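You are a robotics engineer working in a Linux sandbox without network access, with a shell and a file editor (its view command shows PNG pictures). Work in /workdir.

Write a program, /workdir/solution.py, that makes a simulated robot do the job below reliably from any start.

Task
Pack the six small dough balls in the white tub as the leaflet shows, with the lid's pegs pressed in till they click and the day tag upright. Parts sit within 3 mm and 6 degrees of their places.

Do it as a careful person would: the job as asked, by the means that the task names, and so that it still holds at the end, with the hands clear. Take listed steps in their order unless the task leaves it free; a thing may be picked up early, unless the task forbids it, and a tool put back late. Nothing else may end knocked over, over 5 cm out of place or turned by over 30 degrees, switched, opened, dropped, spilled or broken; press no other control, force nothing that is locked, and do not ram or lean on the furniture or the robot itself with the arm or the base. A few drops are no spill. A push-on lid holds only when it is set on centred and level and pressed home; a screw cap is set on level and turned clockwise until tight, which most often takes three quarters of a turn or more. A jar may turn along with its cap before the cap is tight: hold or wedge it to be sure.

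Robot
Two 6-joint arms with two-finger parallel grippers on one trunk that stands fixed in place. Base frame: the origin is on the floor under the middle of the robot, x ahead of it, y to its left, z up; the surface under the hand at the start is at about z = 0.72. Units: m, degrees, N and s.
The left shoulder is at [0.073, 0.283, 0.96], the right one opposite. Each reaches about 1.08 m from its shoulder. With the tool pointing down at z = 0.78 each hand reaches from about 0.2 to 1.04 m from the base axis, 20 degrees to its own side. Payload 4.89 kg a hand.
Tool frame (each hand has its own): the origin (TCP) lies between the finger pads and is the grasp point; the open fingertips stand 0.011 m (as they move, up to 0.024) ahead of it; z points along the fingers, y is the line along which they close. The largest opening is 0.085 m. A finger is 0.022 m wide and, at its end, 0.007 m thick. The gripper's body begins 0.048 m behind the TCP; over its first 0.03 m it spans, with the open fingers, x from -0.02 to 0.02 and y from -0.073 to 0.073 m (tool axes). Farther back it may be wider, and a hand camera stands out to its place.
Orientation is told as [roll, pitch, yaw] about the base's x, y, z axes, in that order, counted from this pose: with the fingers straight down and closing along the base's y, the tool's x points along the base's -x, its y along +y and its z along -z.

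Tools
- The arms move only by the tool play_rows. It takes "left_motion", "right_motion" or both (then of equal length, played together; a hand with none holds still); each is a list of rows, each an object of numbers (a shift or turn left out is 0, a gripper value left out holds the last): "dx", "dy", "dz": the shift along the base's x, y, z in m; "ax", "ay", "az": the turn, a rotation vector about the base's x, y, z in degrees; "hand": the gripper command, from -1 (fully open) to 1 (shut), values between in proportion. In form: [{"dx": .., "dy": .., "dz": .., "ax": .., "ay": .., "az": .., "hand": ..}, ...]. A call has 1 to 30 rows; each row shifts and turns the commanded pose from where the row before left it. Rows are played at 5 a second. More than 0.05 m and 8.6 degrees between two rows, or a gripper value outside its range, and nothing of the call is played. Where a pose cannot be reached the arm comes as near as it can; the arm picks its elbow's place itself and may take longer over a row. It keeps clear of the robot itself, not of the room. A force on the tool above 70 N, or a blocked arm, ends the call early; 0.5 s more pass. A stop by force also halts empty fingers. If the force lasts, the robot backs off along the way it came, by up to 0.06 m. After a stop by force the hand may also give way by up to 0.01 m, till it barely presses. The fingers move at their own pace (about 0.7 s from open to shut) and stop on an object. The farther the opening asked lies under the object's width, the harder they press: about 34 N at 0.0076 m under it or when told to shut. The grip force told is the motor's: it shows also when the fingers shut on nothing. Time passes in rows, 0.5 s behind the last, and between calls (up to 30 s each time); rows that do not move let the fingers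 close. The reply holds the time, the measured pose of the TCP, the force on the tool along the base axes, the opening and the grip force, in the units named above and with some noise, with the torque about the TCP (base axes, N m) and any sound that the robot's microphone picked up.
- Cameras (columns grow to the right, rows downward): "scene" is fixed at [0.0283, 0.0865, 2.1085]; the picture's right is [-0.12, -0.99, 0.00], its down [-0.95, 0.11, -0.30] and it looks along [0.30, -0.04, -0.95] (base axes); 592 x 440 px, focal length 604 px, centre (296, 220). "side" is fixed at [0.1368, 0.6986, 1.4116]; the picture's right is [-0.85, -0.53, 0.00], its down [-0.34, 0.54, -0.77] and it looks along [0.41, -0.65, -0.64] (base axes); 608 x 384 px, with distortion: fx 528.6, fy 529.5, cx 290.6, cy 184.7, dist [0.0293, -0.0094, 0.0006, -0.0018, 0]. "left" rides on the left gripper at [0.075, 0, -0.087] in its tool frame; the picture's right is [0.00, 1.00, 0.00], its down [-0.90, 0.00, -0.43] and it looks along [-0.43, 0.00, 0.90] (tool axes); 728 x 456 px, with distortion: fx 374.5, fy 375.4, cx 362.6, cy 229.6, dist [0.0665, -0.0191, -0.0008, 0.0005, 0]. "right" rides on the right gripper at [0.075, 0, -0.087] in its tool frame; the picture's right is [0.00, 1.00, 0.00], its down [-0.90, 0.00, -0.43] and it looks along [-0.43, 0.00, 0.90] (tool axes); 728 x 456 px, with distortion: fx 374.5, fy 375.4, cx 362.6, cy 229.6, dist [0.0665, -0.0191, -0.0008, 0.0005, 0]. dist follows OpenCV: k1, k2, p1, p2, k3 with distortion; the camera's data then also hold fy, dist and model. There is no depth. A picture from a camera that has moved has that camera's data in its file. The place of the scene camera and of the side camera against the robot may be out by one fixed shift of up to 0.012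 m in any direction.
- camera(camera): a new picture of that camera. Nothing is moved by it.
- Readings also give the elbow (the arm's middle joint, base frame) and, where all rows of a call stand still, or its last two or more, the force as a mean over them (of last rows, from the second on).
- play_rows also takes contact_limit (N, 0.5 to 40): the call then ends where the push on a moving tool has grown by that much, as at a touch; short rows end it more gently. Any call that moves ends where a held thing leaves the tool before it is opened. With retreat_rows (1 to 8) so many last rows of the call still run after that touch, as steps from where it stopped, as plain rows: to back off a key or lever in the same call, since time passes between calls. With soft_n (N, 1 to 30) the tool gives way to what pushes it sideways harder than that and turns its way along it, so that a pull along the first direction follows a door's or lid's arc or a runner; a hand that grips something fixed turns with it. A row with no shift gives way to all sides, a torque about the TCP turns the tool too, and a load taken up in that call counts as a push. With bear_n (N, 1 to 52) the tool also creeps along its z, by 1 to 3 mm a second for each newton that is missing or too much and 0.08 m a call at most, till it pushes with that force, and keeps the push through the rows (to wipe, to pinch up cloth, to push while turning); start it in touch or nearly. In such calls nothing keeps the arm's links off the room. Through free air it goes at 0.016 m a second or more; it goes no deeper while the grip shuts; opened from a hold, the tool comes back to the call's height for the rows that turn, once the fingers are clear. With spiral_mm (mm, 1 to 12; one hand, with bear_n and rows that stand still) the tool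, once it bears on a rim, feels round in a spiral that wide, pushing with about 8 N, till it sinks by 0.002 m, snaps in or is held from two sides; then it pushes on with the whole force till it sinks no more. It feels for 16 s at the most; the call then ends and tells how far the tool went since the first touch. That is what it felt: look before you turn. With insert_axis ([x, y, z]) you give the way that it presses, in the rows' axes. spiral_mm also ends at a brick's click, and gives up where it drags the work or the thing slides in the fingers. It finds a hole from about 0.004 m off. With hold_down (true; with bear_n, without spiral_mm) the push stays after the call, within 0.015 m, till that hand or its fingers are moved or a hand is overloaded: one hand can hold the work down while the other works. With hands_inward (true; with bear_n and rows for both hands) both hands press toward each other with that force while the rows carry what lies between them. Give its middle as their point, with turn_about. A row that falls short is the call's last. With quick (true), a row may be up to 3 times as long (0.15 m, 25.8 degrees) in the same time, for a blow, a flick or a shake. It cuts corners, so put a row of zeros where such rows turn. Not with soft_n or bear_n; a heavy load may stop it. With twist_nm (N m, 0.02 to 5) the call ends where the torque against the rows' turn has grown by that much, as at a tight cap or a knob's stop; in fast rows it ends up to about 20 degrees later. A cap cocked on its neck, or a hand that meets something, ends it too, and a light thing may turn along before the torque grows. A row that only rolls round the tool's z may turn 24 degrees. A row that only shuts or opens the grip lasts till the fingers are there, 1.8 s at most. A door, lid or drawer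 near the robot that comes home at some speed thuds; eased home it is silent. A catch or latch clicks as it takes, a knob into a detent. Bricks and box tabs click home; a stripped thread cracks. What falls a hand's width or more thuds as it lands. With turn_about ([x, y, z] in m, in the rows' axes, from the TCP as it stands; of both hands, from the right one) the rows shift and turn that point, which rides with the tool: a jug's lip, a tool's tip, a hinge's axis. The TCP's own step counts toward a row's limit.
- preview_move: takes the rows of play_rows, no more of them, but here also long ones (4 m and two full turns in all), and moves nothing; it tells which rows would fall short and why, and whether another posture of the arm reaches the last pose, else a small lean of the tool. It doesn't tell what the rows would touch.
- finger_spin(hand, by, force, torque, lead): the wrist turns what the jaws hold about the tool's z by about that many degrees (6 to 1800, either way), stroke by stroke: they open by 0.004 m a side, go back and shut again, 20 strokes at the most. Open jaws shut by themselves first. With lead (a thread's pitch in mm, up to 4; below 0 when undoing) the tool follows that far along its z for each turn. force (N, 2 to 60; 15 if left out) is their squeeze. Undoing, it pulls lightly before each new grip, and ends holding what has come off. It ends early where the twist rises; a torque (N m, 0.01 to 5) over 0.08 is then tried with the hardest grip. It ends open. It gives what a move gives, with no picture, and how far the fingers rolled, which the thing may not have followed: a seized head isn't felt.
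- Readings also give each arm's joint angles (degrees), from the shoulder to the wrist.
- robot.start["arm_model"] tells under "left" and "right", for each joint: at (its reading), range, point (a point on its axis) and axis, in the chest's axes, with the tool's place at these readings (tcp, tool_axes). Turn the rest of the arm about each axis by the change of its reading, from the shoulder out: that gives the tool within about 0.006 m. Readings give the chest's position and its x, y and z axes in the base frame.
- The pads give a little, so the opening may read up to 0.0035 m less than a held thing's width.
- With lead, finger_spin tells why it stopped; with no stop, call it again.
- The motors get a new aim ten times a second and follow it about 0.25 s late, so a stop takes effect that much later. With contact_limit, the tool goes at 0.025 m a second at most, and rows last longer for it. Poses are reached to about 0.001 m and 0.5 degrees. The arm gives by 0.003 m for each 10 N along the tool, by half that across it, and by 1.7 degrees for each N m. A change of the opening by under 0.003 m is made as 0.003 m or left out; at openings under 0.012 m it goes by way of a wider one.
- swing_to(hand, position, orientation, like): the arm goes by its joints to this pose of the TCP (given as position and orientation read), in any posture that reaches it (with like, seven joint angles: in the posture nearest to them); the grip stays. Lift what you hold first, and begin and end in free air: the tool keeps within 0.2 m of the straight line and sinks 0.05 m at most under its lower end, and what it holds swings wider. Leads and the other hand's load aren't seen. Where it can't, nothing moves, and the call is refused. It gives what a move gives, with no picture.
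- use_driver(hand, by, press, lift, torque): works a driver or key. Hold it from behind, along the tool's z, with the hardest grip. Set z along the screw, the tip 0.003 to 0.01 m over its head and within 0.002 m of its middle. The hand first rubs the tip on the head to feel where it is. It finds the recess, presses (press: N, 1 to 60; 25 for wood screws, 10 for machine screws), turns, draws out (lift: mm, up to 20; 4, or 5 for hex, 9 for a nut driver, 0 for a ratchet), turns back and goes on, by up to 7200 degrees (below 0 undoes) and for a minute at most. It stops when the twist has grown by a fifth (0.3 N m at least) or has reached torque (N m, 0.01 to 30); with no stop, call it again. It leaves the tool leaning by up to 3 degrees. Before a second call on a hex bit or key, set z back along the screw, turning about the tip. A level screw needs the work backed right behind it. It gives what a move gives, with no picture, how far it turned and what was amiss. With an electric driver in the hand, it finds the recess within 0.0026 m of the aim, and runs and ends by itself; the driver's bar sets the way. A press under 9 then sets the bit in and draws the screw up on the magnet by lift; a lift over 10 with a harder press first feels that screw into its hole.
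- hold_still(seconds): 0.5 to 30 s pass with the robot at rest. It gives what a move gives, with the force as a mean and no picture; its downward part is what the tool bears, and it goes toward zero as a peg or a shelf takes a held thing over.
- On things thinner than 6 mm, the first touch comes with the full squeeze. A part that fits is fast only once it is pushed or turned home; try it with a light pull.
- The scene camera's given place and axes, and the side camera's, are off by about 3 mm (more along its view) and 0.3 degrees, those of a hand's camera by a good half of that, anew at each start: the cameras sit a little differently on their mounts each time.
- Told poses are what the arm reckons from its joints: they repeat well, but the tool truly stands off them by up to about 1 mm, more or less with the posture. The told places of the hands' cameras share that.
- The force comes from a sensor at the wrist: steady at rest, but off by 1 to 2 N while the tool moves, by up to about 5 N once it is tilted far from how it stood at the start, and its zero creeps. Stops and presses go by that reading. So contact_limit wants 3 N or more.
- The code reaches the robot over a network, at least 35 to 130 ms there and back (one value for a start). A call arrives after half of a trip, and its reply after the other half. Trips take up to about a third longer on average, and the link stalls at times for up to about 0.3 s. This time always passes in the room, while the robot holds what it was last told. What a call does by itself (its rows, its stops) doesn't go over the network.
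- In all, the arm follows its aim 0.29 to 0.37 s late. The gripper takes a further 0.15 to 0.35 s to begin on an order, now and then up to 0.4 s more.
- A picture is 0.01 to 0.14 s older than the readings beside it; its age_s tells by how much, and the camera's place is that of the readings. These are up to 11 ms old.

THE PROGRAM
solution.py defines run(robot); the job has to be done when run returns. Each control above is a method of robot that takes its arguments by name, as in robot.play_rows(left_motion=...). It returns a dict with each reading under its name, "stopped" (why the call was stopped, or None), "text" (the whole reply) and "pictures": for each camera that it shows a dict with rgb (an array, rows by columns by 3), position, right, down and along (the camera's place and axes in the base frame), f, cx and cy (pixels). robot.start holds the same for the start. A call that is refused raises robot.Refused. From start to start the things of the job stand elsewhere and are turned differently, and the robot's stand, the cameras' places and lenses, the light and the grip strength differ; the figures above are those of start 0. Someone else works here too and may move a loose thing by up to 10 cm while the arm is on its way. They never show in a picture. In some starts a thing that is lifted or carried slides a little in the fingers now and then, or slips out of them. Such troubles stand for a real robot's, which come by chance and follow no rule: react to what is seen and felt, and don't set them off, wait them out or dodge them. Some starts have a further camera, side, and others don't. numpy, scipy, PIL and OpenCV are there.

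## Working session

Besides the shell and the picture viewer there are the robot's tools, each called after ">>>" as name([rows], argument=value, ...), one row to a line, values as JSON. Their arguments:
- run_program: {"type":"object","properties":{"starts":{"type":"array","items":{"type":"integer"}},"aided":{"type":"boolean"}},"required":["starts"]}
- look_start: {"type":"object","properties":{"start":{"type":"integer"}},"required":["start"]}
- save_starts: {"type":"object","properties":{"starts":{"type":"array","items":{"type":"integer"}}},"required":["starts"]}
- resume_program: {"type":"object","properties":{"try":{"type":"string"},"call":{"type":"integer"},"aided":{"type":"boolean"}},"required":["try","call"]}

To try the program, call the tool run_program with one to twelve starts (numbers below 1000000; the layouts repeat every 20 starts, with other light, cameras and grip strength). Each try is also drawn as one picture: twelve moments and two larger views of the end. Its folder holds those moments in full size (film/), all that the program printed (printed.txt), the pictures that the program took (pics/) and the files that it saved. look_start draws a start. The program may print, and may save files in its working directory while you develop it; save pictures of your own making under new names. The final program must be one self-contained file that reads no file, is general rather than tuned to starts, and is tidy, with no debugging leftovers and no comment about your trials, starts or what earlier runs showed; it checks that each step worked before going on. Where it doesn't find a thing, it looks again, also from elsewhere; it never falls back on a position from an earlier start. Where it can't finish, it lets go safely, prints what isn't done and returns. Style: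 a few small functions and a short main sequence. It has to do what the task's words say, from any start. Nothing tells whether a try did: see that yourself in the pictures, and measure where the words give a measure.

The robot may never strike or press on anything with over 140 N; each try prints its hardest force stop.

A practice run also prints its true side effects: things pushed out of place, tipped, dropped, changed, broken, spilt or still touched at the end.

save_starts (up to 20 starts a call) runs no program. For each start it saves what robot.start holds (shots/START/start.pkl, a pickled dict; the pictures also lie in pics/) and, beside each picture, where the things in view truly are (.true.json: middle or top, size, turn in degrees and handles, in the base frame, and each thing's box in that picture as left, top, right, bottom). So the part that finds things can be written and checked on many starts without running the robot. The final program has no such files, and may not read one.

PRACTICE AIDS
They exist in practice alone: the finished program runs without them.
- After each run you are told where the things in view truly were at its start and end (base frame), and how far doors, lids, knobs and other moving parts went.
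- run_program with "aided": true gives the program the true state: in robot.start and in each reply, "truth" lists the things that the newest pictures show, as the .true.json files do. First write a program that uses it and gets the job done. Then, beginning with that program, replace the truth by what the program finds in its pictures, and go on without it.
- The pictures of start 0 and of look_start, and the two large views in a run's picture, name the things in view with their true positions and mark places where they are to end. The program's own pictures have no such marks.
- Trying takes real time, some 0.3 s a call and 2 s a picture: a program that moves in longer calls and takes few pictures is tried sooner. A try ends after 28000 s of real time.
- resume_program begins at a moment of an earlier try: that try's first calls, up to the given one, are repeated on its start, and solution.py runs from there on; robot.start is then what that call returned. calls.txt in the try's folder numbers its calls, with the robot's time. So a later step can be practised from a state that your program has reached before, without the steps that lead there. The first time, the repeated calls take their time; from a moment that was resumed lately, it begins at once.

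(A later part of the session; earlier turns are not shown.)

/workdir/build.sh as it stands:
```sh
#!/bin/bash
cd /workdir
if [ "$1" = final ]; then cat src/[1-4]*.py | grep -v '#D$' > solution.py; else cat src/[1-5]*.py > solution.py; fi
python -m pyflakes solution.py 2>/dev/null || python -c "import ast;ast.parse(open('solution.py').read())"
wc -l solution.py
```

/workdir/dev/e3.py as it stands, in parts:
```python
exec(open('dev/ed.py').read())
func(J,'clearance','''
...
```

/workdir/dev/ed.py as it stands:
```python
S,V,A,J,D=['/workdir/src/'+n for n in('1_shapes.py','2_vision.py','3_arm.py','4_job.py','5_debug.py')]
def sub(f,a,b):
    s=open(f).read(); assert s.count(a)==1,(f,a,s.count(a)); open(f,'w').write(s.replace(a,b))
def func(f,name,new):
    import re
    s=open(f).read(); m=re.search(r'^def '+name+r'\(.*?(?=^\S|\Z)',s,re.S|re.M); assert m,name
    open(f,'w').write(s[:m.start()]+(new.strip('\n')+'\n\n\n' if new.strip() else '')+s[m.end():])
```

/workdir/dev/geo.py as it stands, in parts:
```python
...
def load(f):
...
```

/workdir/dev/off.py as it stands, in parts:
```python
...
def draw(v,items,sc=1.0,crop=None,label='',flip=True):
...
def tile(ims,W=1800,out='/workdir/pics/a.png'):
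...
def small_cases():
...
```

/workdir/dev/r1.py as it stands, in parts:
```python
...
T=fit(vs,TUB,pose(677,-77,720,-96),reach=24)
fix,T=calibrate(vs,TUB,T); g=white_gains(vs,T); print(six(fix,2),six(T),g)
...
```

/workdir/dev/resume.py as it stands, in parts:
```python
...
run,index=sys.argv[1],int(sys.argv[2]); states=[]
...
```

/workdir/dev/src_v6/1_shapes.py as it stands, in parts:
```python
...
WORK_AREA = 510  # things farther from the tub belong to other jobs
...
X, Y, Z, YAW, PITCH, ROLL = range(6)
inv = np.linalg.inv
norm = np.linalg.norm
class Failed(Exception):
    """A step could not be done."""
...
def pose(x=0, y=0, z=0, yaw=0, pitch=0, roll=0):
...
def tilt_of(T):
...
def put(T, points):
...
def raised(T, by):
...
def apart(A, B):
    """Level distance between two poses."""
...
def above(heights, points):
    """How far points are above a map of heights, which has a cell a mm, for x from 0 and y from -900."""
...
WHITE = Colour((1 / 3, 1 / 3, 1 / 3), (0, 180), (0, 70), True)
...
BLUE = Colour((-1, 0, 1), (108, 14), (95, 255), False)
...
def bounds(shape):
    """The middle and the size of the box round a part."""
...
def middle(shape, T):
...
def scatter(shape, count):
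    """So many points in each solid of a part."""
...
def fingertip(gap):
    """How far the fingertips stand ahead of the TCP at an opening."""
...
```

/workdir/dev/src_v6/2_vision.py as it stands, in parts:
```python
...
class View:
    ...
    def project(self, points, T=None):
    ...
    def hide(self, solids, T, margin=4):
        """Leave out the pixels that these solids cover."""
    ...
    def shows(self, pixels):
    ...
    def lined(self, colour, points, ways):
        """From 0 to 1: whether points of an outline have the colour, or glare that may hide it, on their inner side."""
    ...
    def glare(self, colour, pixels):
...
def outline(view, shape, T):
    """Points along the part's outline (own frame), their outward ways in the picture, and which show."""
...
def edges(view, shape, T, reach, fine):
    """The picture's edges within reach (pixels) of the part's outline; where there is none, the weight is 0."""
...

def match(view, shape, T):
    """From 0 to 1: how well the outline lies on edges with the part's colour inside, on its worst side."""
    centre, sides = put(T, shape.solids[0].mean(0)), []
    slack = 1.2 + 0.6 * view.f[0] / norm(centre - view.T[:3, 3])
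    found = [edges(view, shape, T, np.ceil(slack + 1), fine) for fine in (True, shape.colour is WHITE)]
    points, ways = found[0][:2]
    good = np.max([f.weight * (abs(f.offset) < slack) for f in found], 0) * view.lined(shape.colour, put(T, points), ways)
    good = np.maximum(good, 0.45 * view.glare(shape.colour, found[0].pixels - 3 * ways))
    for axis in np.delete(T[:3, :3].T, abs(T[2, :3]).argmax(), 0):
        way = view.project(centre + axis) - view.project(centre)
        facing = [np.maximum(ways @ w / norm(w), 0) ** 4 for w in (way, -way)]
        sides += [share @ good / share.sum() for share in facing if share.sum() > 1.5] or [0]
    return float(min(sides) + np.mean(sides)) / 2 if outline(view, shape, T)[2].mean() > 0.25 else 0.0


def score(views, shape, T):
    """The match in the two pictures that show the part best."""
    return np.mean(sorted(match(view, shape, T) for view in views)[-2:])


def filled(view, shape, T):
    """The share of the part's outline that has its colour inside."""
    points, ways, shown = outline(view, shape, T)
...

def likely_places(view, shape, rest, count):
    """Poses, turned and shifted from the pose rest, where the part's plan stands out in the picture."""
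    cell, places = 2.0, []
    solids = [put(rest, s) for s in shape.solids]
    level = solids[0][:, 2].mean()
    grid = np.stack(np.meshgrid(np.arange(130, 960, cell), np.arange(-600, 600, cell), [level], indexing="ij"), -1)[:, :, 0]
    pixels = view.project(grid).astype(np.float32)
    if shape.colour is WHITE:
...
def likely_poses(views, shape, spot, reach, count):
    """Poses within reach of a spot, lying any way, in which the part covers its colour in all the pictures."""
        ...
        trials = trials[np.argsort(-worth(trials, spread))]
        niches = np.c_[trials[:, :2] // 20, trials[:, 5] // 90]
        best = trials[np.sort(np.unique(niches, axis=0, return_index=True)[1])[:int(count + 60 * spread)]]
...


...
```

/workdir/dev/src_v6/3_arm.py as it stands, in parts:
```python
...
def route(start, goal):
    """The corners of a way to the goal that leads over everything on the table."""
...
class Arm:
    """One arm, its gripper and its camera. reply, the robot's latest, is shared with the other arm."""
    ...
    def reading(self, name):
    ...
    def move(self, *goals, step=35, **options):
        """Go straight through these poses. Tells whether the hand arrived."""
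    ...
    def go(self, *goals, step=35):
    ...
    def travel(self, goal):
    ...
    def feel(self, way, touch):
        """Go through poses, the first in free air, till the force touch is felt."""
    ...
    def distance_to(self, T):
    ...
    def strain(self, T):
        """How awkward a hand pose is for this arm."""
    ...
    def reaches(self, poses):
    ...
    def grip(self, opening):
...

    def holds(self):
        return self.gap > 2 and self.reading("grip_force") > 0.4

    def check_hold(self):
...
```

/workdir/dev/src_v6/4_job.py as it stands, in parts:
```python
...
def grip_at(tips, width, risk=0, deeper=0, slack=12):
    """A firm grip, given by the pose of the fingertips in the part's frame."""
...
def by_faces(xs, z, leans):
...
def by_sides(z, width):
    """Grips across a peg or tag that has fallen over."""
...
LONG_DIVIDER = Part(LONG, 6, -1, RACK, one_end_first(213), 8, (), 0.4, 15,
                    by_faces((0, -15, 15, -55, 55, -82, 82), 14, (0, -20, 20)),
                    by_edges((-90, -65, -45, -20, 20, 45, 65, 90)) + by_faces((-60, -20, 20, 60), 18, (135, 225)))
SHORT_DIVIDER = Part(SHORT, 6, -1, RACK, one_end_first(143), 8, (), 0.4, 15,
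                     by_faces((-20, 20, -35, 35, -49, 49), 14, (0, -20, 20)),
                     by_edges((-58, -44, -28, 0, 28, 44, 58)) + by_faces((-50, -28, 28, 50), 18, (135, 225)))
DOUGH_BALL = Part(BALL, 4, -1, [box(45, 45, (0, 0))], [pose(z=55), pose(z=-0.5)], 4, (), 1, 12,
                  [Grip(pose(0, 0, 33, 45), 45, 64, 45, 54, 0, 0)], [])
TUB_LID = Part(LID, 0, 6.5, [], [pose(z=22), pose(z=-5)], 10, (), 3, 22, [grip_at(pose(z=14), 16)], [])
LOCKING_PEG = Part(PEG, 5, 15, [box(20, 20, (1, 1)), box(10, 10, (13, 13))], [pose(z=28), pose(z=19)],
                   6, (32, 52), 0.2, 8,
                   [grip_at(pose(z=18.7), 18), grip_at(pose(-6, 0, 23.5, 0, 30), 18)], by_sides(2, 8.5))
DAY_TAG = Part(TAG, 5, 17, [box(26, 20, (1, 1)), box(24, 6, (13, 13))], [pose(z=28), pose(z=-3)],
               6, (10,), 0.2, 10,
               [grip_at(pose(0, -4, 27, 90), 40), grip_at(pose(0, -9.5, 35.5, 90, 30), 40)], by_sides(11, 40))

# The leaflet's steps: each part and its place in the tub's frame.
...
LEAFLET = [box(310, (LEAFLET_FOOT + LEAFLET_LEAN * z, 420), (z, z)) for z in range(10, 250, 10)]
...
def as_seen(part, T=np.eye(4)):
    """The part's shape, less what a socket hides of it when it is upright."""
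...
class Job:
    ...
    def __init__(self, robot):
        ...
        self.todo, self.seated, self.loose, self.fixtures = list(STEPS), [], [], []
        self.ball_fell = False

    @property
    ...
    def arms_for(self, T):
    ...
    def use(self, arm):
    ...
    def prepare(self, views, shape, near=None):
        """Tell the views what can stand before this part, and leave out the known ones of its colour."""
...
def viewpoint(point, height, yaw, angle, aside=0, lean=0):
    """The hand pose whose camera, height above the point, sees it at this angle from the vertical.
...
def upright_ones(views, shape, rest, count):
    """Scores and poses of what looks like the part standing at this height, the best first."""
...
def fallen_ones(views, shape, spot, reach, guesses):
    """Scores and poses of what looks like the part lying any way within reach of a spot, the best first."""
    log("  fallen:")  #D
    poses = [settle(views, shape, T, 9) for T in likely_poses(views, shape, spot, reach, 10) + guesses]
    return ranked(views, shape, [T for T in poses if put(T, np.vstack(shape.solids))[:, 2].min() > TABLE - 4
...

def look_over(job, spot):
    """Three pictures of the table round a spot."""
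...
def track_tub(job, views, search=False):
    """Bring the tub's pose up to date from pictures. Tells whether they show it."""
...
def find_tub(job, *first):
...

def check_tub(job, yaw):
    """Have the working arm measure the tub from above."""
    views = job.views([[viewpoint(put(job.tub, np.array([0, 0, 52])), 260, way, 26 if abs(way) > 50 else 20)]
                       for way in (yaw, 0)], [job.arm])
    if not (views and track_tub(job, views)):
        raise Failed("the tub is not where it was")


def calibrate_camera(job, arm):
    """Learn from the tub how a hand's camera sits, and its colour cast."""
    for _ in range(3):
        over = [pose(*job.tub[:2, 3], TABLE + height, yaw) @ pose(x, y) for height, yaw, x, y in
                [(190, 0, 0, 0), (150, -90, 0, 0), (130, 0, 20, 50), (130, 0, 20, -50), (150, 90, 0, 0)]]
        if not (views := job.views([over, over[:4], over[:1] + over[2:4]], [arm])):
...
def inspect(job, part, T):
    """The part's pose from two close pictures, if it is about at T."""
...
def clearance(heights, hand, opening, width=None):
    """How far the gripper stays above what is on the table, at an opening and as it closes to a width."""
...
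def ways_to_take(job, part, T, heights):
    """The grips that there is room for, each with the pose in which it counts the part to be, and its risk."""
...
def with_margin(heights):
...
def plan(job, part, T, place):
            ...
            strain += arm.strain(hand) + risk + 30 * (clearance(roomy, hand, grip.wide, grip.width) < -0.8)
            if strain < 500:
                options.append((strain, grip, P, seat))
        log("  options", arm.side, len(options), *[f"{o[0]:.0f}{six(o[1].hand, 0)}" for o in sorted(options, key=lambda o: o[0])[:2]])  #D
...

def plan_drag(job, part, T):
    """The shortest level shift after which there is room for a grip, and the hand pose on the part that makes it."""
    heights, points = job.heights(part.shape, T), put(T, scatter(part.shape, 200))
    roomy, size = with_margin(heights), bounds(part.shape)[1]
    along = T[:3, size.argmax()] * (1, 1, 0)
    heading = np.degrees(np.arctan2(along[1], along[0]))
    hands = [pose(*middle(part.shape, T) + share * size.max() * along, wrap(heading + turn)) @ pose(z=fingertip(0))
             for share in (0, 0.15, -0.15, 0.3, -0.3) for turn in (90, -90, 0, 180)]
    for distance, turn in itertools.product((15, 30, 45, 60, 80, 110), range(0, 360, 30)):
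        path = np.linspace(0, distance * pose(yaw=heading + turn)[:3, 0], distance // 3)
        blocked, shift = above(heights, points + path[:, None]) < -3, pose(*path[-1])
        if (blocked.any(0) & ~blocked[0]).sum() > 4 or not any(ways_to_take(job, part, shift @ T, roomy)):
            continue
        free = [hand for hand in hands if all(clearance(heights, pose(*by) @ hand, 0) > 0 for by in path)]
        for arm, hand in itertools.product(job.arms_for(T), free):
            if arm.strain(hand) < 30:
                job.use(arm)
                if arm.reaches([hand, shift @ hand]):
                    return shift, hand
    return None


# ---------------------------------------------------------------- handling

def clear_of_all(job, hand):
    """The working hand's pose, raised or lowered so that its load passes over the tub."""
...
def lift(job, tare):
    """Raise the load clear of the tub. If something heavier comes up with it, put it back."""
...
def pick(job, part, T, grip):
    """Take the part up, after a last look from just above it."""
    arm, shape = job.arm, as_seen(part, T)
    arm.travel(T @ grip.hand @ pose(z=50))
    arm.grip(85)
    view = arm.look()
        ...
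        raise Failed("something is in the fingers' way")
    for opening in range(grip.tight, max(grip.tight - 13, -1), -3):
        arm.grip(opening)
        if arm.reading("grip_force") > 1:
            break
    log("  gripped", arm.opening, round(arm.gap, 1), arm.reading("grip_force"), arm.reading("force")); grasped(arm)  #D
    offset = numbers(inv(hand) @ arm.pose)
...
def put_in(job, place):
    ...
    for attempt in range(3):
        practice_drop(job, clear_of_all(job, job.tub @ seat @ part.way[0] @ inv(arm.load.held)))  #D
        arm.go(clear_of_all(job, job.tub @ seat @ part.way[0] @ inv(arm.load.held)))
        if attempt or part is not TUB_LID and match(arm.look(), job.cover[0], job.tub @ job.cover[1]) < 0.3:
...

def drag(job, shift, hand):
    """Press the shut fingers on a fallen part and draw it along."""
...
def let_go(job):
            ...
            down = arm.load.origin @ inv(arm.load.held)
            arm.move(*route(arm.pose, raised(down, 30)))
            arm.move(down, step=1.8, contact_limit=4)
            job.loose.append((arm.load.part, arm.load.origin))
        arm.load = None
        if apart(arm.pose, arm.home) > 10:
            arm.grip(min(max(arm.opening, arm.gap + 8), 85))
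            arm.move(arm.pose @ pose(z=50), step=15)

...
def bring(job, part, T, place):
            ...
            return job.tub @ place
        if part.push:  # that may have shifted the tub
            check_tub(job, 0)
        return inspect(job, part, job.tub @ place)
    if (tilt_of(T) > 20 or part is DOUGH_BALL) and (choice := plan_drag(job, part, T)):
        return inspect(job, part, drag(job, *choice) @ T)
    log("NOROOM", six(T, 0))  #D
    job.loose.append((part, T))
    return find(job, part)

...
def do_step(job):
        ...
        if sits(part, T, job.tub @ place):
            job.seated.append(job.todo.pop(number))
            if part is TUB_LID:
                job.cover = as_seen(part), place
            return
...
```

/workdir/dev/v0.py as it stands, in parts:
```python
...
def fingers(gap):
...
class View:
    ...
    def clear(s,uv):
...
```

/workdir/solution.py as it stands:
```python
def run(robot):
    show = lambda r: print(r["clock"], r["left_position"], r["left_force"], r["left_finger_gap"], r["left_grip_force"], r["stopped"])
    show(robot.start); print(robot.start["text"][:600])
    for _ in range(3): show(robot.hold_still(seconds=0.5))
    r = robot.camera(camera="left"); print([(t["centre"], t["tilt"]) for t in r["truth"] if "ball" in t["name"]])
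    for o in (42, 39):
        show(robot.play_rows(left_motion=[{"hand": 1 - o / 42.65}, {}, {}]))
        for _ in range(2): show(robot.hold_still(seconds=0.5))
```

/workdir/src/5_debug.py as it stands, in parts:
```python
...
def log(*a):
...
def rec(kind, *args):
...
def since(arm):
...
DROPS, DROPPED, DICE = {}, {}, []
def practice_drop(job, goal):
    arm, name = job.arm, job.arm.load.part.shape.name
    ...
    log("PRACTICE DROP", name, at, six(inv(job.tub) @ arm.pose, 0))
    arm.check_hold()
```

```bash
cd /workdir; cat dev/q5.py; python - <<'E'
exec(open('dev/ed.py').read())
func(V,'match','''
def match(view, shape, T):
    """From 0 to 1: how well the outline lies on edges with the part's colour inside, on its worst side that shows."""
    centre, sides = put(T, shape.solids[0].mean(0)), []
    slack = 1.2 + 0.6 * view.f[0] / norm(centre - view.T[:3, 3])
    found = [edges(view, shape, T, np.ceil(slack + 1), fine) for fine in (True, shape.colour is WHITE)]
    points, ways, shown = outline(view, shape, T)
    good = np.max([f.weight * (abs(f.offset) < slack) for f in found], 0)
    good = np.maximum(good * view.lined(shape.colour, put(T, points[shown]), ways[shown]),
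                      0.45 * view.glare(shape.colour, found[0].pixels - 3 * ways[shown]))
    for axis in np.delete(T[:3, :3].T, abs(T[2, :3]).argmax(), 0):
        way = view.project(centre + axis) - view.project(centre)
        facing = [np.maximum(ways @ w / norm(w), 0) ** 4 for w in (way, -way)]
        sides += [np.average(good, weights=share[shown]) for share in facing
                  if share[shown].sum() > max(1.5, 0.15 * share.sum())] or [0]
    return float(min(sides) + np.mean(sides)) / 2 if shown.mean() > 0.25 else 0.0
''')
func(V,'score','')
sub(V,'def likely_places(','''def score(views, shape, T):
    """The match in the two pictures that show the part best, marked down where its colour doesn't fill it."""
    best, share = np.mean(sorted((match(view, shape, T), filled(view, shape, T)) for view in views)[-2:], 0)
    return best if shape.colour.pale else best * np.interp(share, (0.75, 0.88), (0.4, 1))


def likely_places(''')
E
python dev/r1.py; time python dev/q5.py | tail -30
```

```text
exec(open('/workdir/dev/off.py').read())
import time
for i,(run,shape,views,T,t) in enumerate(small_cases()):
    c=np.array(t['centre'])*1000; t0=time.time()
    found=fallen_ones(views,shape,c[:2]+(3,-4),30,[])
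    s,P=(found+[(0,T)])[0]
    wrong=[v for v,Q in found if norm(c-middle(shape,Q))>2.5]
    print(i,run[4:],shape.name,f"{s:.2f}",(c-middle(shape,P)).round(1),round(tilt_of(P)),t['tilt'],"| best wrong %.2f"%max(wrong+[0]),"n right",len(found)-len(wrong),f"{time.time()-t0:.1f}s")
[-0.33 -0.01 1.71 -0.05 -0.01 0.12] [677.2 -76.3 720 -96.6 0 0] [1.   1.09 1.19]
73 [671.7 -128.2 945 83.3 0.3 -0.1] 0.6601211739109604 [677.7 -76.3 720 -96.5 0 0] 0.7144078804185698 1.0
88 [677.5 -76.3 836.5 83.6 -4 -0.3] 0.16352449535036187 [676.9 -76.5 720 -96.6 0 0] 0.16175054524619914 0.30994897959183676
91 [671.8 -127.4 945.7 83.6 -0.2 0] 0.6021832719839579 [677.6 -76.3 720 -96.6 0 0] 0.6105903429881564 0.653276955602537
0 start1 peg 1.00 [-0.6  0.1 -0.1] 180 180 | best wrong 0.78 n right 8 1.0s
1 start1 peg 0.40 [-5.4  1.1 -8.6] 158 90 | best wrong 0.40 n right 0 1.1s
2 start1 peg 0.81 [ 0.3 -0.6 -0.5] 90 90 | best wrong 0.44 n right 1 1.0s
3 start11 peg 0.97 [ 0.9  0.8 -1.1] 91 90 | best wrong 0.67 n right 2 1.1s
4 start11 day tag 0.86 [-0.1 -0.2 -0.1] 90 90 | best wrong 0.07 n right 8 1.2s
5 start16 peg 0.94 [ 0.3  0.1 -0.8] 90 90 | best wrong 0.41 n right 5 1.1s
6 start16 day tag 0.91 [-1.  -0.  -0.1] 90 90 | best wrong 0.11 n right 8 1.2s
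7 start2 peg 0.94 [ 1.5  0.1 -0.6] 91 90 | best wrong 0.19 n right 6 1.0s
8 start2 peg 0.79 [  3.7   3.8 -15.3] 163 22 | best wrong 0.79 n right 0 1.0s
9 start3 peg 0.96 [-0.5  0.2 -0.4] 90 90 | best wrong 0.47 n right 4 1.0s
10 start3 peg 1.00 [-0.2  0.6 -0.2] 88 90 | best wrong 0.70 n right 2 1.1s
11 start3 peg 0.59 [ 1.4 -0.7 -4.3] 122 90 | best wrong 0.59 n right 1 1.1s
12 start3 day tag 0.95 [0.5 0.7 0.2] 90 90 | best wrong 0.10 n right 2 1.1s
13 start5 peg 0.95 [ 0.7 -0.5 -0.6] 90 90 | best wrong 0.43 n right 4 1.0s
14 start5 peg 0.83 [ 0.4 -0.6 -0.7] 90 90 | best wrong 0.61 n right 3 1.0s
15 start5 peg 0.90 [-0.4 -0.1  0.2] 90 90 | best wrong 0.51 n right 3 1.0s
16 start5 peg 0.56 [ 0.3 -0.1 -0.5] 90 90 | best wrong 0.46 n right 1 1.1s
17 start5 peg 0.80 [ 0.1 -0.8 -0.2] 90 90 | best wrong 0.53 n right 3 1.2s
18 start5 peg 1.00 [-0.1 -0.7 -0.8] 90 90 | best wrong 0.61 n right 4 1.1s
19 start7 peg 0.98 [-0.3 -0.6 -0.6] 91 90 | best wrong 0.53 n right 8 1.0s
20 start7 peg 0.87 [ 0.1 -0.5  0.1] 174 180 | best wrong 0.00 n right 6 0.9s
21 start9 peg 0.96 [0.5 1.1 0.3] 90 90 | best wrong 0.37 n right 5 1.1s
22 start9 peg 0.97 [0.1 1.3 0.1] 83 84 | best wrong 0.62 n right 2 1.1s
23 start9 peg 0.80 [ 0.5  1.5 -2.2] 90 100 | best wrong 0.80 n right 0 1.0s
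24 start9 peg 0.97 [ 0.  -0.1 -0.1] 89 90 | best wrong 0.50 n right 5 1.0s
25 start9 day tag 0.98 [ 0.7 -0.1  0. ] 90 90 | best wrong 0.10 n right 8 1.1s
real	0m28.914s
user	0m30.684s
sys	0m1.288s
```

```bash
cd /workdir; python - <<'E'
exec(open('dev/ed.py').read())
sub(V,"niches = np.c_[trials[:, :2] // 20, trials[:, 5] // 90]","niches = (trials[:, [X, Y, YAW, ROLL]] + (0, 0, 0, 45)) // (20, 20, 45, 90)")
E
python dev/q5.py | awk '{printf "%s; ",$0} END{print ""}' | sed 's/start//g; s/best wrong//g; s/n right//g' | cut -c1-2600
```

```text
0 1 peg 0.99 [-0.5  0.2 -0.4] 180 180 |  0.00  10 1.1s; 1 1 peg 0.57 [-4.1  2.5 -8.3] 152 90 |  0.57  0 1.2s; 2 1 peg 0.55 [-4.1  0.8 -4.8] 146 90 |  0.55  0 1.1s; 3 11 peg 0.98 [ 0.9  0.9 -1. ] 90 90 |  0.50  3 1.1s; 4 11 day tag 0.85 [-0.1 -0.2 -0.1] 90 90 |  0.46  8 1.2s; 5 16 peg 0.91 [ 0.5  0.1 -0.8] 90 90 |  0.44  5 1.1s; 6 16 day tag 0.93 [-0.8  0.3 -0.1] 92 90 |  0.00  9 1.2s; 7 2 peg 0.93 [ 1.5  0.1 -0.6] 92 90 |  0.54  6 1.1s; 8 2 peg 0.71 [  4.8   2.7 -15.2] 164 22 |  0.71  0 1.1s; 9 3 peg 1.00 [-0.5  0.2 -0.4] 90 90 |  0.23  8 1.1s; 10 3 peg 0.98 [-0.4  0.7  0.2] 90 90 |  0.59  4 1.2s; 11 3 peg 0.90 [-0.6  0.2  0. ] 90 90 |  0.78  2 1.2s; 12 3 day tag 0.70 [ 0.6 -0.1  0.2] 90 90 |  0.08  1 1.2s; 13 5 peg 0.94 [ 0.6 -0.5 -0.6] 91 90 |  0.63  6 1.1s; 14 5 peg 0.83 [ 0.3 -0.7 -0.6] 90 90 |  0.44  2 1.1s; 15 5 peg 0.92 [-0.4 -0.1  0.2] 90 90 |  0.55  2 1.2s; 16 5 peg 0.65 [ 0.1 -0.2 -0.2] 90 90 |  0.34  2 1.2s; 17 5 peg 0.79 [ 0.  -0.7 -0.1] 90 90 |  0.39  4 1.2s; 18 5 peg 0.97 [-0.  -0.7 -0.7] 90 90 |  0.58  6 1.2s; 19 7 peg 0.97 [-0.3 -0.6 -0.6] 91 90 |  0.57  9 1.1s; 20 7 peg 0.92 [-0.6 -0.1 -1.3] 180 180 |  0.00  6 1.1s; 21 9 peg 0.97 [0.5 1.1 0.3] 90 90 |  0.71  5 1.2s; 22 9 peg 0.97 [0.1 1.3 0. ] 83 84 |  0.63  3 1.2s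; 23 9 peg 0.97 [-0.1  0.8 -0.5] 98 100 |  0.79  1 1.1s; 24 9 peg 0.99 [ 0.1 -0.1 -0.2] 89 90 |  0.09  7 1.2s; 25 9 day tag 0.97 [ 0.7 -0.1  0. ] 90 90 |  0.29  5 1.3s; 
```

```bash
cd /workdir; python - <<'E'
exec(open('dev/ed.py').read())
sub(J,"likely_poses(views, shape, spot, reach, 10)","likely_poses(views, shape, spot, reach, 20)")
E
cat > dev/r3.py <<'E'
exec(open('/workdir/dev/off.py').read())
ims=[]
for i,(run,shape,views,T,t) in enumerate(small_cases()):
    c=np.array(t['centre'])*1000
    found=fallen_ones(views,shape,c[:2]+(3,-4),30,[])
    s,P=(found+[(0,T)])[0]
    if norm(c-middle(shape,P))>2.5 or s<0.7:
        print(i,run,f"{s:.2f}",(c-middle(shape,P)).round(1),round(tilt_of(P)),t['tilt'])
        ims+=[draw(v,[(shape,P)],3,(400,400),f'{i}') for v in views]
tile(ims)
E
python dev/r3.py
```

```text
1 026_start1 0.48 [-6.4  0.3 -7.6] 163 90
8 026_start2 0.68 [  5.8   2.8 -15.2] 158 22
11 026_start3 0.84 [-2.6 -2.2  4.4] 48 90
16 026_start5 0.67 [ 0.2 -0.1 -0.4] 90 90
```

View /workdir/pics/a.png

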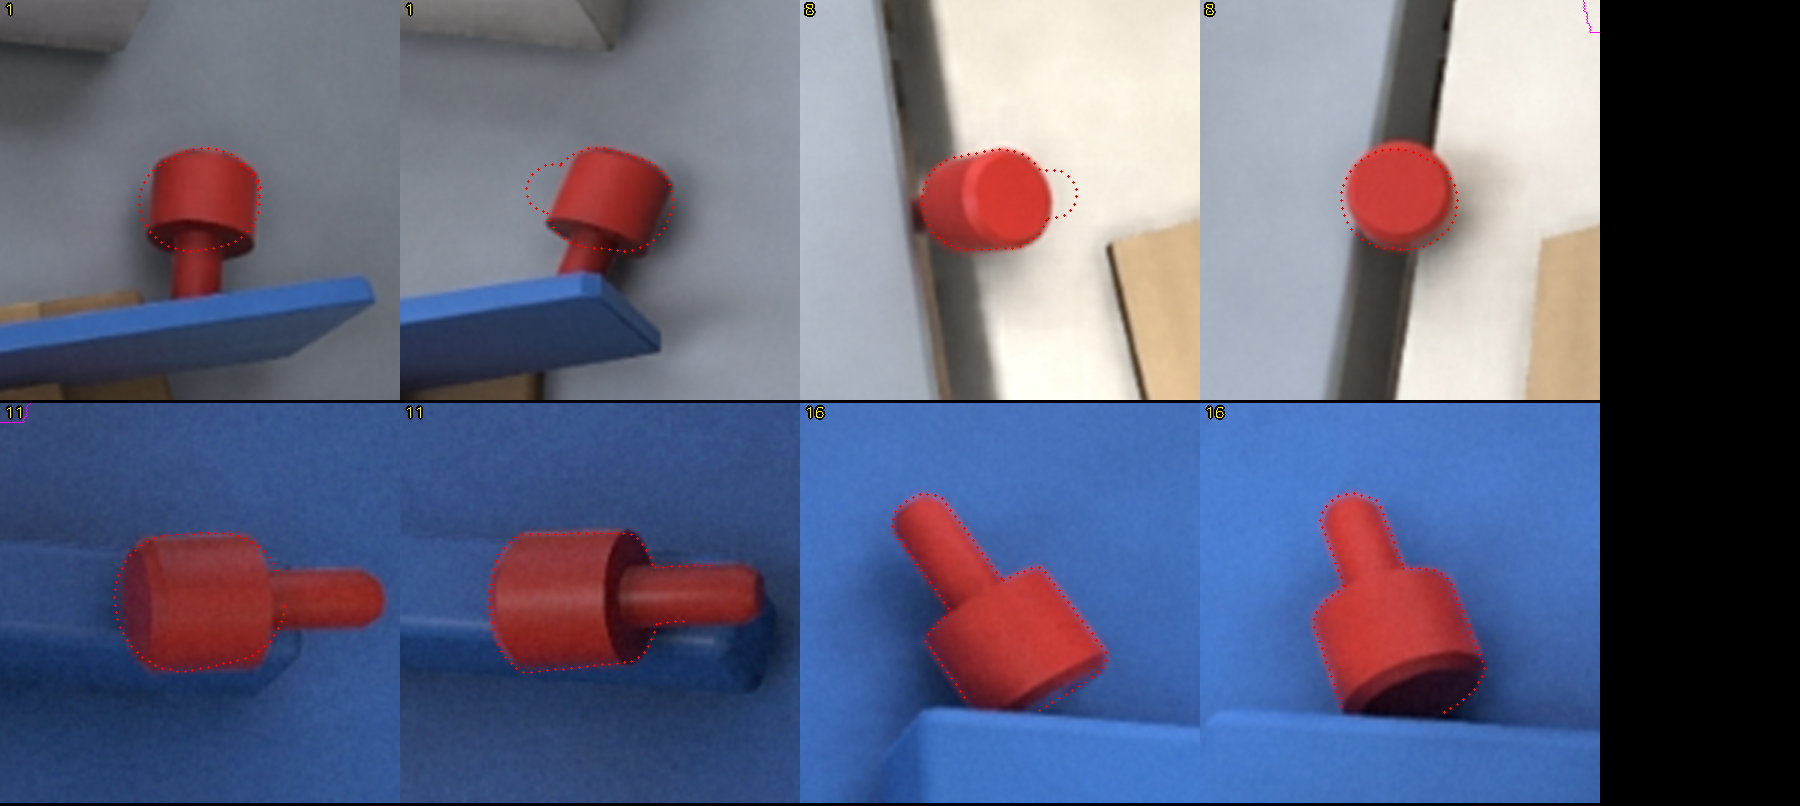

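```bash
cd /workdir; python - <<'E'
exec(open('dev/ed.py').read())
# settle before reading the squeeze
sub(A,'''    def holds(self):
''','''    def close_on(self, opening):
        """Close to an opening. On a soft thing, which isn't shut on, go on in small steps till it is felt."""
        self.grip(opening)
        while opening and self.opening > opening - 9:
            self.reply.update(self.robot.hold_still(seconds=1))
            if self.reading("grip_force") > 0.8:
                return
            self.grip(self.opening - 3)

    def holds(self):
''')
sub(J,'''    for opening in range(grip.tight, max(grip.tight - 13, -1), -3):
        arm.grip(opening)
        if arm.reading("grip_force") > 1:
            break
''','''    arm.close_on(grip.tight)
''')
# grips that failed
sub(J,'''        self.ball_fell = False
''','''        self.missed = []  # hand poses in which the present part was not got hold of
        self.ball_fell = False
''')
sub(J,'''    arm, shape = job.arm, as_seen(part, T)
    arm.travel(T @ grip.hand @ pose(z=50))''','''    arm, shape = job.arm, as_seen(part, T)
    job.missed.append(T @ grip.hand)
    arm.travel(T @ grip.hand @ pose(z=50))''')
sub(J,'''    arm.check_hold()
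    lift(job, tare)
''','''    arm.check_hold()
    job.missed.pop()
    lift(job, tare)
''')
sub(J,'''            if strain < 500:
                options.append''','''            strain += 40 * sum(apart(hand, H) < 12 and abs(hand[:3, 1] @ H[:3, 1]) > 0.9 for H in job.missed)
            if strain < 500:
                options.append''')
sub(J,'''            job.seated.append(job.todo.pop(number))
''','''            job.seated.append(job.todo.pop(number))
            job.missed.clear()
''')
# the tub, with a load in the hand
func(J,'check_tub','''
def check_tub(job, yaw):
    """Have the working arm measure the tub from above. If it has a load, the other one searches for a lost tub."""
    arm = job.arm
    for may_search in (bool(arm.load), False):
        views = job.views([[viewpoint(put(job.tub, np.array([0, 0, 52])), 260, way, 26 if abs(way) > 50 else 20)]
                           for way in (yaw, 0)], [arm])
        if views and track_tub(job, views):
            return
        if not may_search:
            raise Failed("the tub is not where it was")
        find_tub(job, job.tub[:2, 3])
''')
# keep known parts
func(J,'survey','''
def note_standing(job, views, part, spot, earlier):
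    """Note the parts of a kind that stand round a spot, also at earlier poses that their colour still fills."""
    job.prepare(views, part.shape)
    shape, missing = as_seen(part), sum(p is part for p, _ in job.todo) - sum(p is part for p, _ in job.loose)
    if missing <= 0:
        return
    rec("upright", views, shape, part.rest, missing, spot)  #D
    poses = [T for value, T in upright_ones(views, shape, part.rest, missing + 2)
             if value > 0.5 and norm(T[:2, 3] - spot) < 230]
    if part.shape.colour is BLUE:
        poses += [T for T in earlier if tilt_of(T) < 1 and min(filled(view, shape, T) for view in views) > 0.9]
    for T in poses:
        if all(apart(T, P) > 25 for p, P in job.loose if p is part):
            job.loose.append((part, T))
            if apart(T, job.tub) > 110:
                job.fixtures += [put(T, solid) for solid in part.holder]


def survey(job, wanted, spot):
    """Note the parts that stand round a spot, and a wanted one that has fallen there."""
    views = look_over(job, spot)
    if not views:
        return
    log(" SURVEY", wanted.shape.name, np.round(spot))  #D
    earlier, job.loose = job.loose, [(part, T) for part, T in job.loose if norm(T[:2, 3] - spot) > 170]
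    for part in (TUB_LID, LONG_DIVIDER, SHORT_DIVIDER, DOUGH_BALL, LOCKING_PEG, DAY_TAG):
        note_standing(job, views, part, spot, [T for p, T in earlier if p is part])
    job.loose.sort(key=lambda known: norm(known[1][:2, 3] - spot))
    job.prepare(views, wanted.shape)
    places = [job.tub @ place for part, place in job.todo if part is wanted]
    if len(places) > sum(part is wanted for part, _ in job.loose):
        for view in views:
            view.hide(LEAFLET[1:], job.tub)
        rec("fallen", views, wanted.shape, spot, places)  #D
        found = fallen_ones(views, wanted.shape, spot, 190, places)
        job.loose[:0] = [(wanted, T) for value, T in found[:1] if value > 0.35]
    job.loose = [(part, T) for part, T in job.loose if apart(T, job.tub) < WORK_AREA]
''')
# put back
sub(J,'''            arm.move(*route(arm.pose, raised(down, 30)))
            arm.move(down, step=1.8, contact_limit=4)
''','''            arm.move(*route(arm.pose, raised(down, 30)))
            for aside in (0, 1.2, -1.2, 2.4, -2.4, 0):  # a holder's slot has to be felt for
                arm.move(raised(down, 22) @ pose(y=aside), step=8)
                arm.move(down @ pose(y=aside), step=1.8, contact_limit=4)
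                if arm.distance_to(down) < 5:
                    break
''')
# tag on an edge
sub(J,'''grip_at(pose(0, -9.5, 35.5, 90, 30), 40)], by_sides(11, 40))''','''grip_at(pose(0, -9.5, 35.5, 90, 30), 40)],
               by_sides(11, 40) + by_faces((0,), 11, (-110, -90, -70, 70, 90, 110)) + by_faces((0,), 18, (180,)))''')
func(J,'plan_drag','''
def plan_drag(job, part, T):
    """The shortest level shift after which there is room for a grip, and the hand pose on the part that makes it."""
    heights, points = job.heights(part.shape, T), put(T, scatter(part.shape, 200))
    roomy, size = with_margin(heights), bounds(part.shape)[1]
    along = T[:3, size.argmax()] * (1, 1, 0)
    heading = np.degrees(np.arctan2(along[1], along[0]))
    hands = [pose(*middle(part.shape, T) + share * size.max() * along, 0, lean) @ pose(0, 0, fingertip(0), heading + turn)
             for lean in (0, 30) for share in (0, 0.15, -0.15, 0.3, -0.3) for turn in (90, -90, 0, 180)]
    for arm in job.arms_for(T):
        job.use(arm)
        usable = [hand for hand in hands if clearance(heights, hand, 0) > 0 and arm.strain(hand) < 60 and arm.reaches([hand])]
        for distance, turn in itertools.product((15, 30, 45, 60, 80, 110), range(0, 360, 30)) if usable else ():
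            path = np.linspace(0, distance * pose(yaw=heading + turn)[:3, 0], distance // 3)
            blocked, shift = above(heights, points + path[:, None]) < -3, pose(*path[-1])
            if (blocked.any(0) & ~blocked[0]).sum() > 4 or not any(
                    arm.strain(P @ grip.hand) < 60 for grip, P, _ in ways_to_take(job, part, shift @ T, roomy)):
                continue
            for hand in usable:
                if all(clearance(heights, pose(*by) @ hand, 0) > 0 for by in path) and arm.reaches([hand, shift @ hand]):
                    return shift, hand
    return None
''')
sub(J,'''def drag(job, shift, hand):''','''def tamp(job, part, T):
    """Push a part that stands in its hole home with the shut fingers."""
    arm, top = job.arm, pose(*T[:3, 3]) @ pose(z=bounds(part.shape)[1][2] + fingertip(0))
    arm.grip(0)
    arm.travel(raised(top, 40))
    arm.feel([raised(top, 10), raised(top, -5)], part.touch)
    arm.play([{}] * 12, bear_n=part.push[-1])
    log("  tamped", (arm.pose - top)[:3, 3].round(1))  #D
    arm.go(raised(top, 40))


def drag(job, shift, hand):''')
sub(J,'''        if part.push:  # that may have shifted the tub
            check_tub(job, 0)
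        return inspect(job, part, job.tub @ place)
''','''        if part.push:  # that may have shifted the tub
            check_tub(job, 0)
        T = inspect(job, part, job.tub @ place)
        if part is LOCKING_PEG and T is not None and apart(T, job.tub @ place) < 3 and tilt_of(T) < 15:
            tamp(job, part, T)
            T = inspect(job, part, job.tub @ place)
        return T
''')
# practice drops, evenly over the time after the grasp
sub(J,'''        practice_drop(job, clear_of_all(job, job.tub @ seat @ part.way[0] @ inv(arm.load.held)))  #D
''','')
sub(J,'''    job.missed.pop()
''','''    job.missed.pop()
    practice_drop(job)  #D
''')
s=open(D).read(); s=s[:s.index('def practice_drop')]+'''def practice_drop(job):
    arm, name = job.arm, job.arm.load.part.shape.name
    if not DICE: DICE.append(np.random.default_rng(int(abs(job.tub[0, 3] * 1000)) + DROPS.get("seed", 0)))
    chance, most = DROPS.get(name, (0, 0))
    key = (name, len(job.todo))
    if DROPPED.get(key, 0) >= most or DICE[0].random() > chance: return
    DROPPED[key] = DROPPED.get(key, 0) + 1
    arm.drop_at = arm.reply["clock"] + DICE[0].uniform(*DROPS.get("when", (0.8, 8.5)))
_play = Arm.play
def play(self, rows, **options):
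    at = getattr(self, "drop_at", None)
    if not self.load: self.drop_at = None
    elif at is not None and not options and (k := max(int((at - self.reply["clock"] - 0.3) * 5), 0)) < len(rows):
        rows, self.drop_at, self.opening = [dict(r) for r in rows[:k + 4]], None, min(self.gap + 8, 85)
        rows[k]["hand"] = float(1 - self.opening / 42.65)
        if len(rows[k]) == 1: rows[k]["dz"] = 0.0003
        _play(self, rows[:27] + [{}] * 3)
        log("PRACTICE DROP", self.load.part.shape.name, since(self))
        return False
    return _play(self, rows, **options)
Arm.play = play
'''
open(D,'w').write(s)
E
python dev/resume.py 028_start101 0 'STOP[0]=10'; python -m pyflakes solution.py
```

```text
call 37 clock 67.2 todo [0, 1, 1, 2, 2, 2, 2, 2, 2, 3, 4, 4, 5]
python3.13: No module named pyflakes
```

>>> resume_program(try="runs/027_start101", call=78, aided=true)

```text
start 101: the program ran to its end; ended at 1353 s after 580 calls; force stops 0; side effects: none; picture: runs/031_start101/film.png
truly, at the start (base frame, m): white dough tub middle [0.668, -0.076, 0.746], turned -96.0 degrees; long divider middle [0.512, -0.093, 0.743], turned -81.0 degrees; short divider middle [0.476, -0.098, 0.743], turned -81.0 degrees; short divider middle [0.44, -0.104, 0.743], turned -81.0 degrees; small dough ball middle [0.504, 0.255, 0.741], turned 79.0 degrees; small dough ball middle [0.489, 0.176, 0.741], turned 129.0 degrees; small dough ball middle [0.583, 0.24, 0.741], turned 179.0 degrees; small dough ball middle [0.568, 0.162, 0.741], turned -131.0 degrees; small dough ball middle [0.661, 0.225, 0.741], turned -81.0 degrees; small dough ball middle [0.646, 0.147, 0.741], turned -31.0 degrees; blue tub lid middle [0.638, -0.32, 0.736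], turned 1.0 degrees; yellow day tag middle [0.456, -0.37, 0.748], turned -89.0 degrees; red locking peg middle [0.455, -0.273, 0.741], turned 91.0 degrees; red locking peg middle [0.456, -0.316, 0.741], turned 91.0 degrees; peg holder middle [0.456, -0.328, 0.729], turned -89.0 degrees; oiled steel tray middle [0.575, 0.201, 0.724], turned -101.0 degrees
truly, at the end (base frame, m): white dough tub middle [0.668, -0.076, 0.746], turned -96.0 degrees; long divider middle [0.533, -0.091, 0.74], turned -81.0 degrees; short divider middle [0.513, -0.091, 0.743], turned -81.0 degrees; short divider middle [0.477, -0.098, 0.743], turned -80.0 degrees; small dough ball middle [0.504, 0.255, 0.741], turned 79.0 degrees; small dough ball middle [0.489, 0.176, 0.741], turned 129.0 degrees; small dough ball middle [0.583, 0.24, 0.741], turned 179.0 degrees; small dough ball middle [0.568, 0.162, 0.741], turned -131.0 degrees; small dough ball middle [0.661, 0.225, 0.741], turned -81.0 degrees; small dough ball middle [0.646, 0.147, 0.741], turned -31.0 degrees; blue tub lid middle [0.638, -0.32, 0.736], turned 1.0 degrees; yellow day tag middle [0.456, -0.37, 0.748], turned -89.0 degrees; red locking peg middle [0.455, -0.273, 0.741], turned 91.0 degrees; red locking peg middle [0.456, -0.316, 0.741], turned 91.0 degrees; brown takeaway box left lid wing middle [0.578, -0.582, 0.721], turned to 0.0 degrees (shut 90.0, open 0.0); brown takeaway box left back ear middle [0.567, -0.689, 0.721], turned to 0.0 degrees (shut 90.0, open 0.0)
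truly, parts that move: brown takeaway box left lid wing turns from 90 (shut) to 0 (open) degrees: 0 at the start, 0 to 0 on the way, 0 at the end; brown takeaway box left back ear turns from 90 (shut) to 0 (open) degrees: 0 at the start, 0 to 0 on the way, 0 at the end; brown takeaway box lid turns from 90 (shut) to 0 (open) degrees: 0 at the start, 0 to 0 on the way, 0 at the end; brown takeaway box lid flap turns from 90 (shut) to 0 (open) degrees: 0 at the start, 0 to 0 on the way, 0 at the end
long divider: it is not between the fingers; looking again
long divider: it is not between the fingers; looking again
long divider: it is not between the fingers; looking again
long divider: it is not between the fingers; looking again
long divider: it is not between the fingers; looking again
long divider: it is not between the fingers; looking again
long divider: it is not between the fingers; looking again
long divider: it is not between the fingers; looking again
long divider: it is not between the fingers; looking again
long divider: it is not between the fingers; looking again
long divider: it is not between the fingers; looking again
long divider: it is not between the fingers; looking again
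long divider: it is not between the fingers; looking again
long divider: it is not between the fingers; looking again
Stopped: the long divider doesn't get to its place. Not in place: long divider, short divider, short divider, dough ball, dough ball, dough ball, dough ball, dough ball, dough ball, lid, peg, peg, day tag
```

```bash
cd /workdir; grep "options\|gripped\|ranked short" runs/031_start101/log.txt | cut -c1-110 | head -44
```

```text
  options right 248 112[-20 18 17 180 0 90] 113[20 18 17 180 0 90]
  gripped 0 38.0 35.8 [-0.4  0.2  0.1]
  ranked short divider 0.79[444 -103 726 -81 0 0]
  options right 218 113[20 18 17 180 0 90] 115[20 18 17 0 0 -90]
  gripped 0 38.0 35.7 [0.  0.3 0.5]
  ranked short divider 0.87[446 -103 726 -81 0 0]
  options right 220 118[-45 18 17 180 0 90] 119[45 18 17 180 0 90]
  gripped 0 37.6 35.8 [-0.3  0.3  2.8]
  ranked short divider 0.75[449 -103 726 -82 0 0] 0.25[447 -91 726 -82 0 0]
  options right 220 119[45 18 17 180 0 90] 121[45 18 17 0 0 -90]
  gripped 0 38.0 35.4 [-0.7  0.   2.7]
  ranked short divider 0.88[451 -102 726 -81 0 0]
  options right 218 123[-65 18 17 180 0 90] 125[65 18 17 180 0 90]
  gripped 0 38.0 36.1 [-1.8  0.2  3.8]
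  ranked short divider 0.46[459 -101 726 -81 0 0]
  options right 238 112[-20 18 17 180 0 90] 116[-20 18 17 0 0 -90]
  gripped 0 38.0 35.8 [-0.4  0.2  1.1]
  ranked short divider 0.94[458 -101 726 -81 0 0]
  options right 210 113[20 18 17 180 0 90] 115[20 18 17 0 0 -90]
  gripped 0 38.0 35.7 [-0.8  0.5  0.5]
  ranked short divider 0.67[464 -100 726 -81 0 0]
  options right 206 118[-45 18 17 180 0 90] 119[45 18 17 180 0 90]
  gripped 0 38.0 36.0 [-0.4  0.2  3.6]
  ranked short divider 0.86[464 -100 726 -81 0 0] 0.26[462 -87 726 -81 0 0]
  options right 196 119[45 18 17 180 0 90] 121[45 18 17 0 0 -90]
  gripped 0 38.0 35.7 [-1.   2.2  7.4]
  ranked short divider 0.72[467 -99 726 -81 0 0]
  options right 190 123[-65 18 17 180 0 90] 125[65 18 17 180 0 90]
  gripped 0 38.0 36.4 [-0.7  0.4  3.1]
  ranked short divider 0.91[470 -99 726 -81 0 0]
  options right 188 112[-20 18 17 180 0 90] 116[-20 18 17 0 0 -90]
  gripped 0 38.0 35.8 [-1.1  0.   0.7]
  ranked short divider 0.85[471 -99 726 -81 0 0] 0.27[469 -89 726 -81 0 0]
  options right 182 113[20 18 17 180 0 90] 115[20 18 17 0 0 -90]
  gripped 0 38.0 35.4 [-1.   0.2  0.2]
  ranked short divider 0.95[473 -98 726 -81 0 0]
  options right 180 118[-45 18 17 180 0 90] 122[-45 18 17 0 0 -90]
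  gripped 0 38.0 35.5 [-0.8  0.4  3.6]
  ranked short divider 0.88[475 -98 726 -81 0 0] 0.27[473 -86 726 -81 0 0]
  options right 172 125[65 18 17 180 0 90] 126[65 18 17 0 0 -90]
  gripped 0 38.0 36.1 [-0.6  0.3  3. ]
  ranked short divider 0.84[478 -97 726 -80 0 0]
```

```bash
cd /workdir; python - <<'E'
exec(open('dev/ed.py').read())
sub(J,'''            strain += 40 * sum(apart(hand, H) < 12 and abs(hand[:3, 1] @ H[:3, 1]) > 0.9 for H in job.missed)
''','''            strain += sum(max(60 - 0.6 * apart(hand, H), 0) * (hand[:3, 1] @ H[:3, 1]) ** 2 for H in job.missed)
''')
E
./build.sh; printf '\nSTOP[0]=10\nDROPS.update({"long divider":(0.8,1),"short divider":(0.6,1),"seed":2,"when":(0.8,7)})\n' >> solution.py
```

```text
1513 solution.py
```

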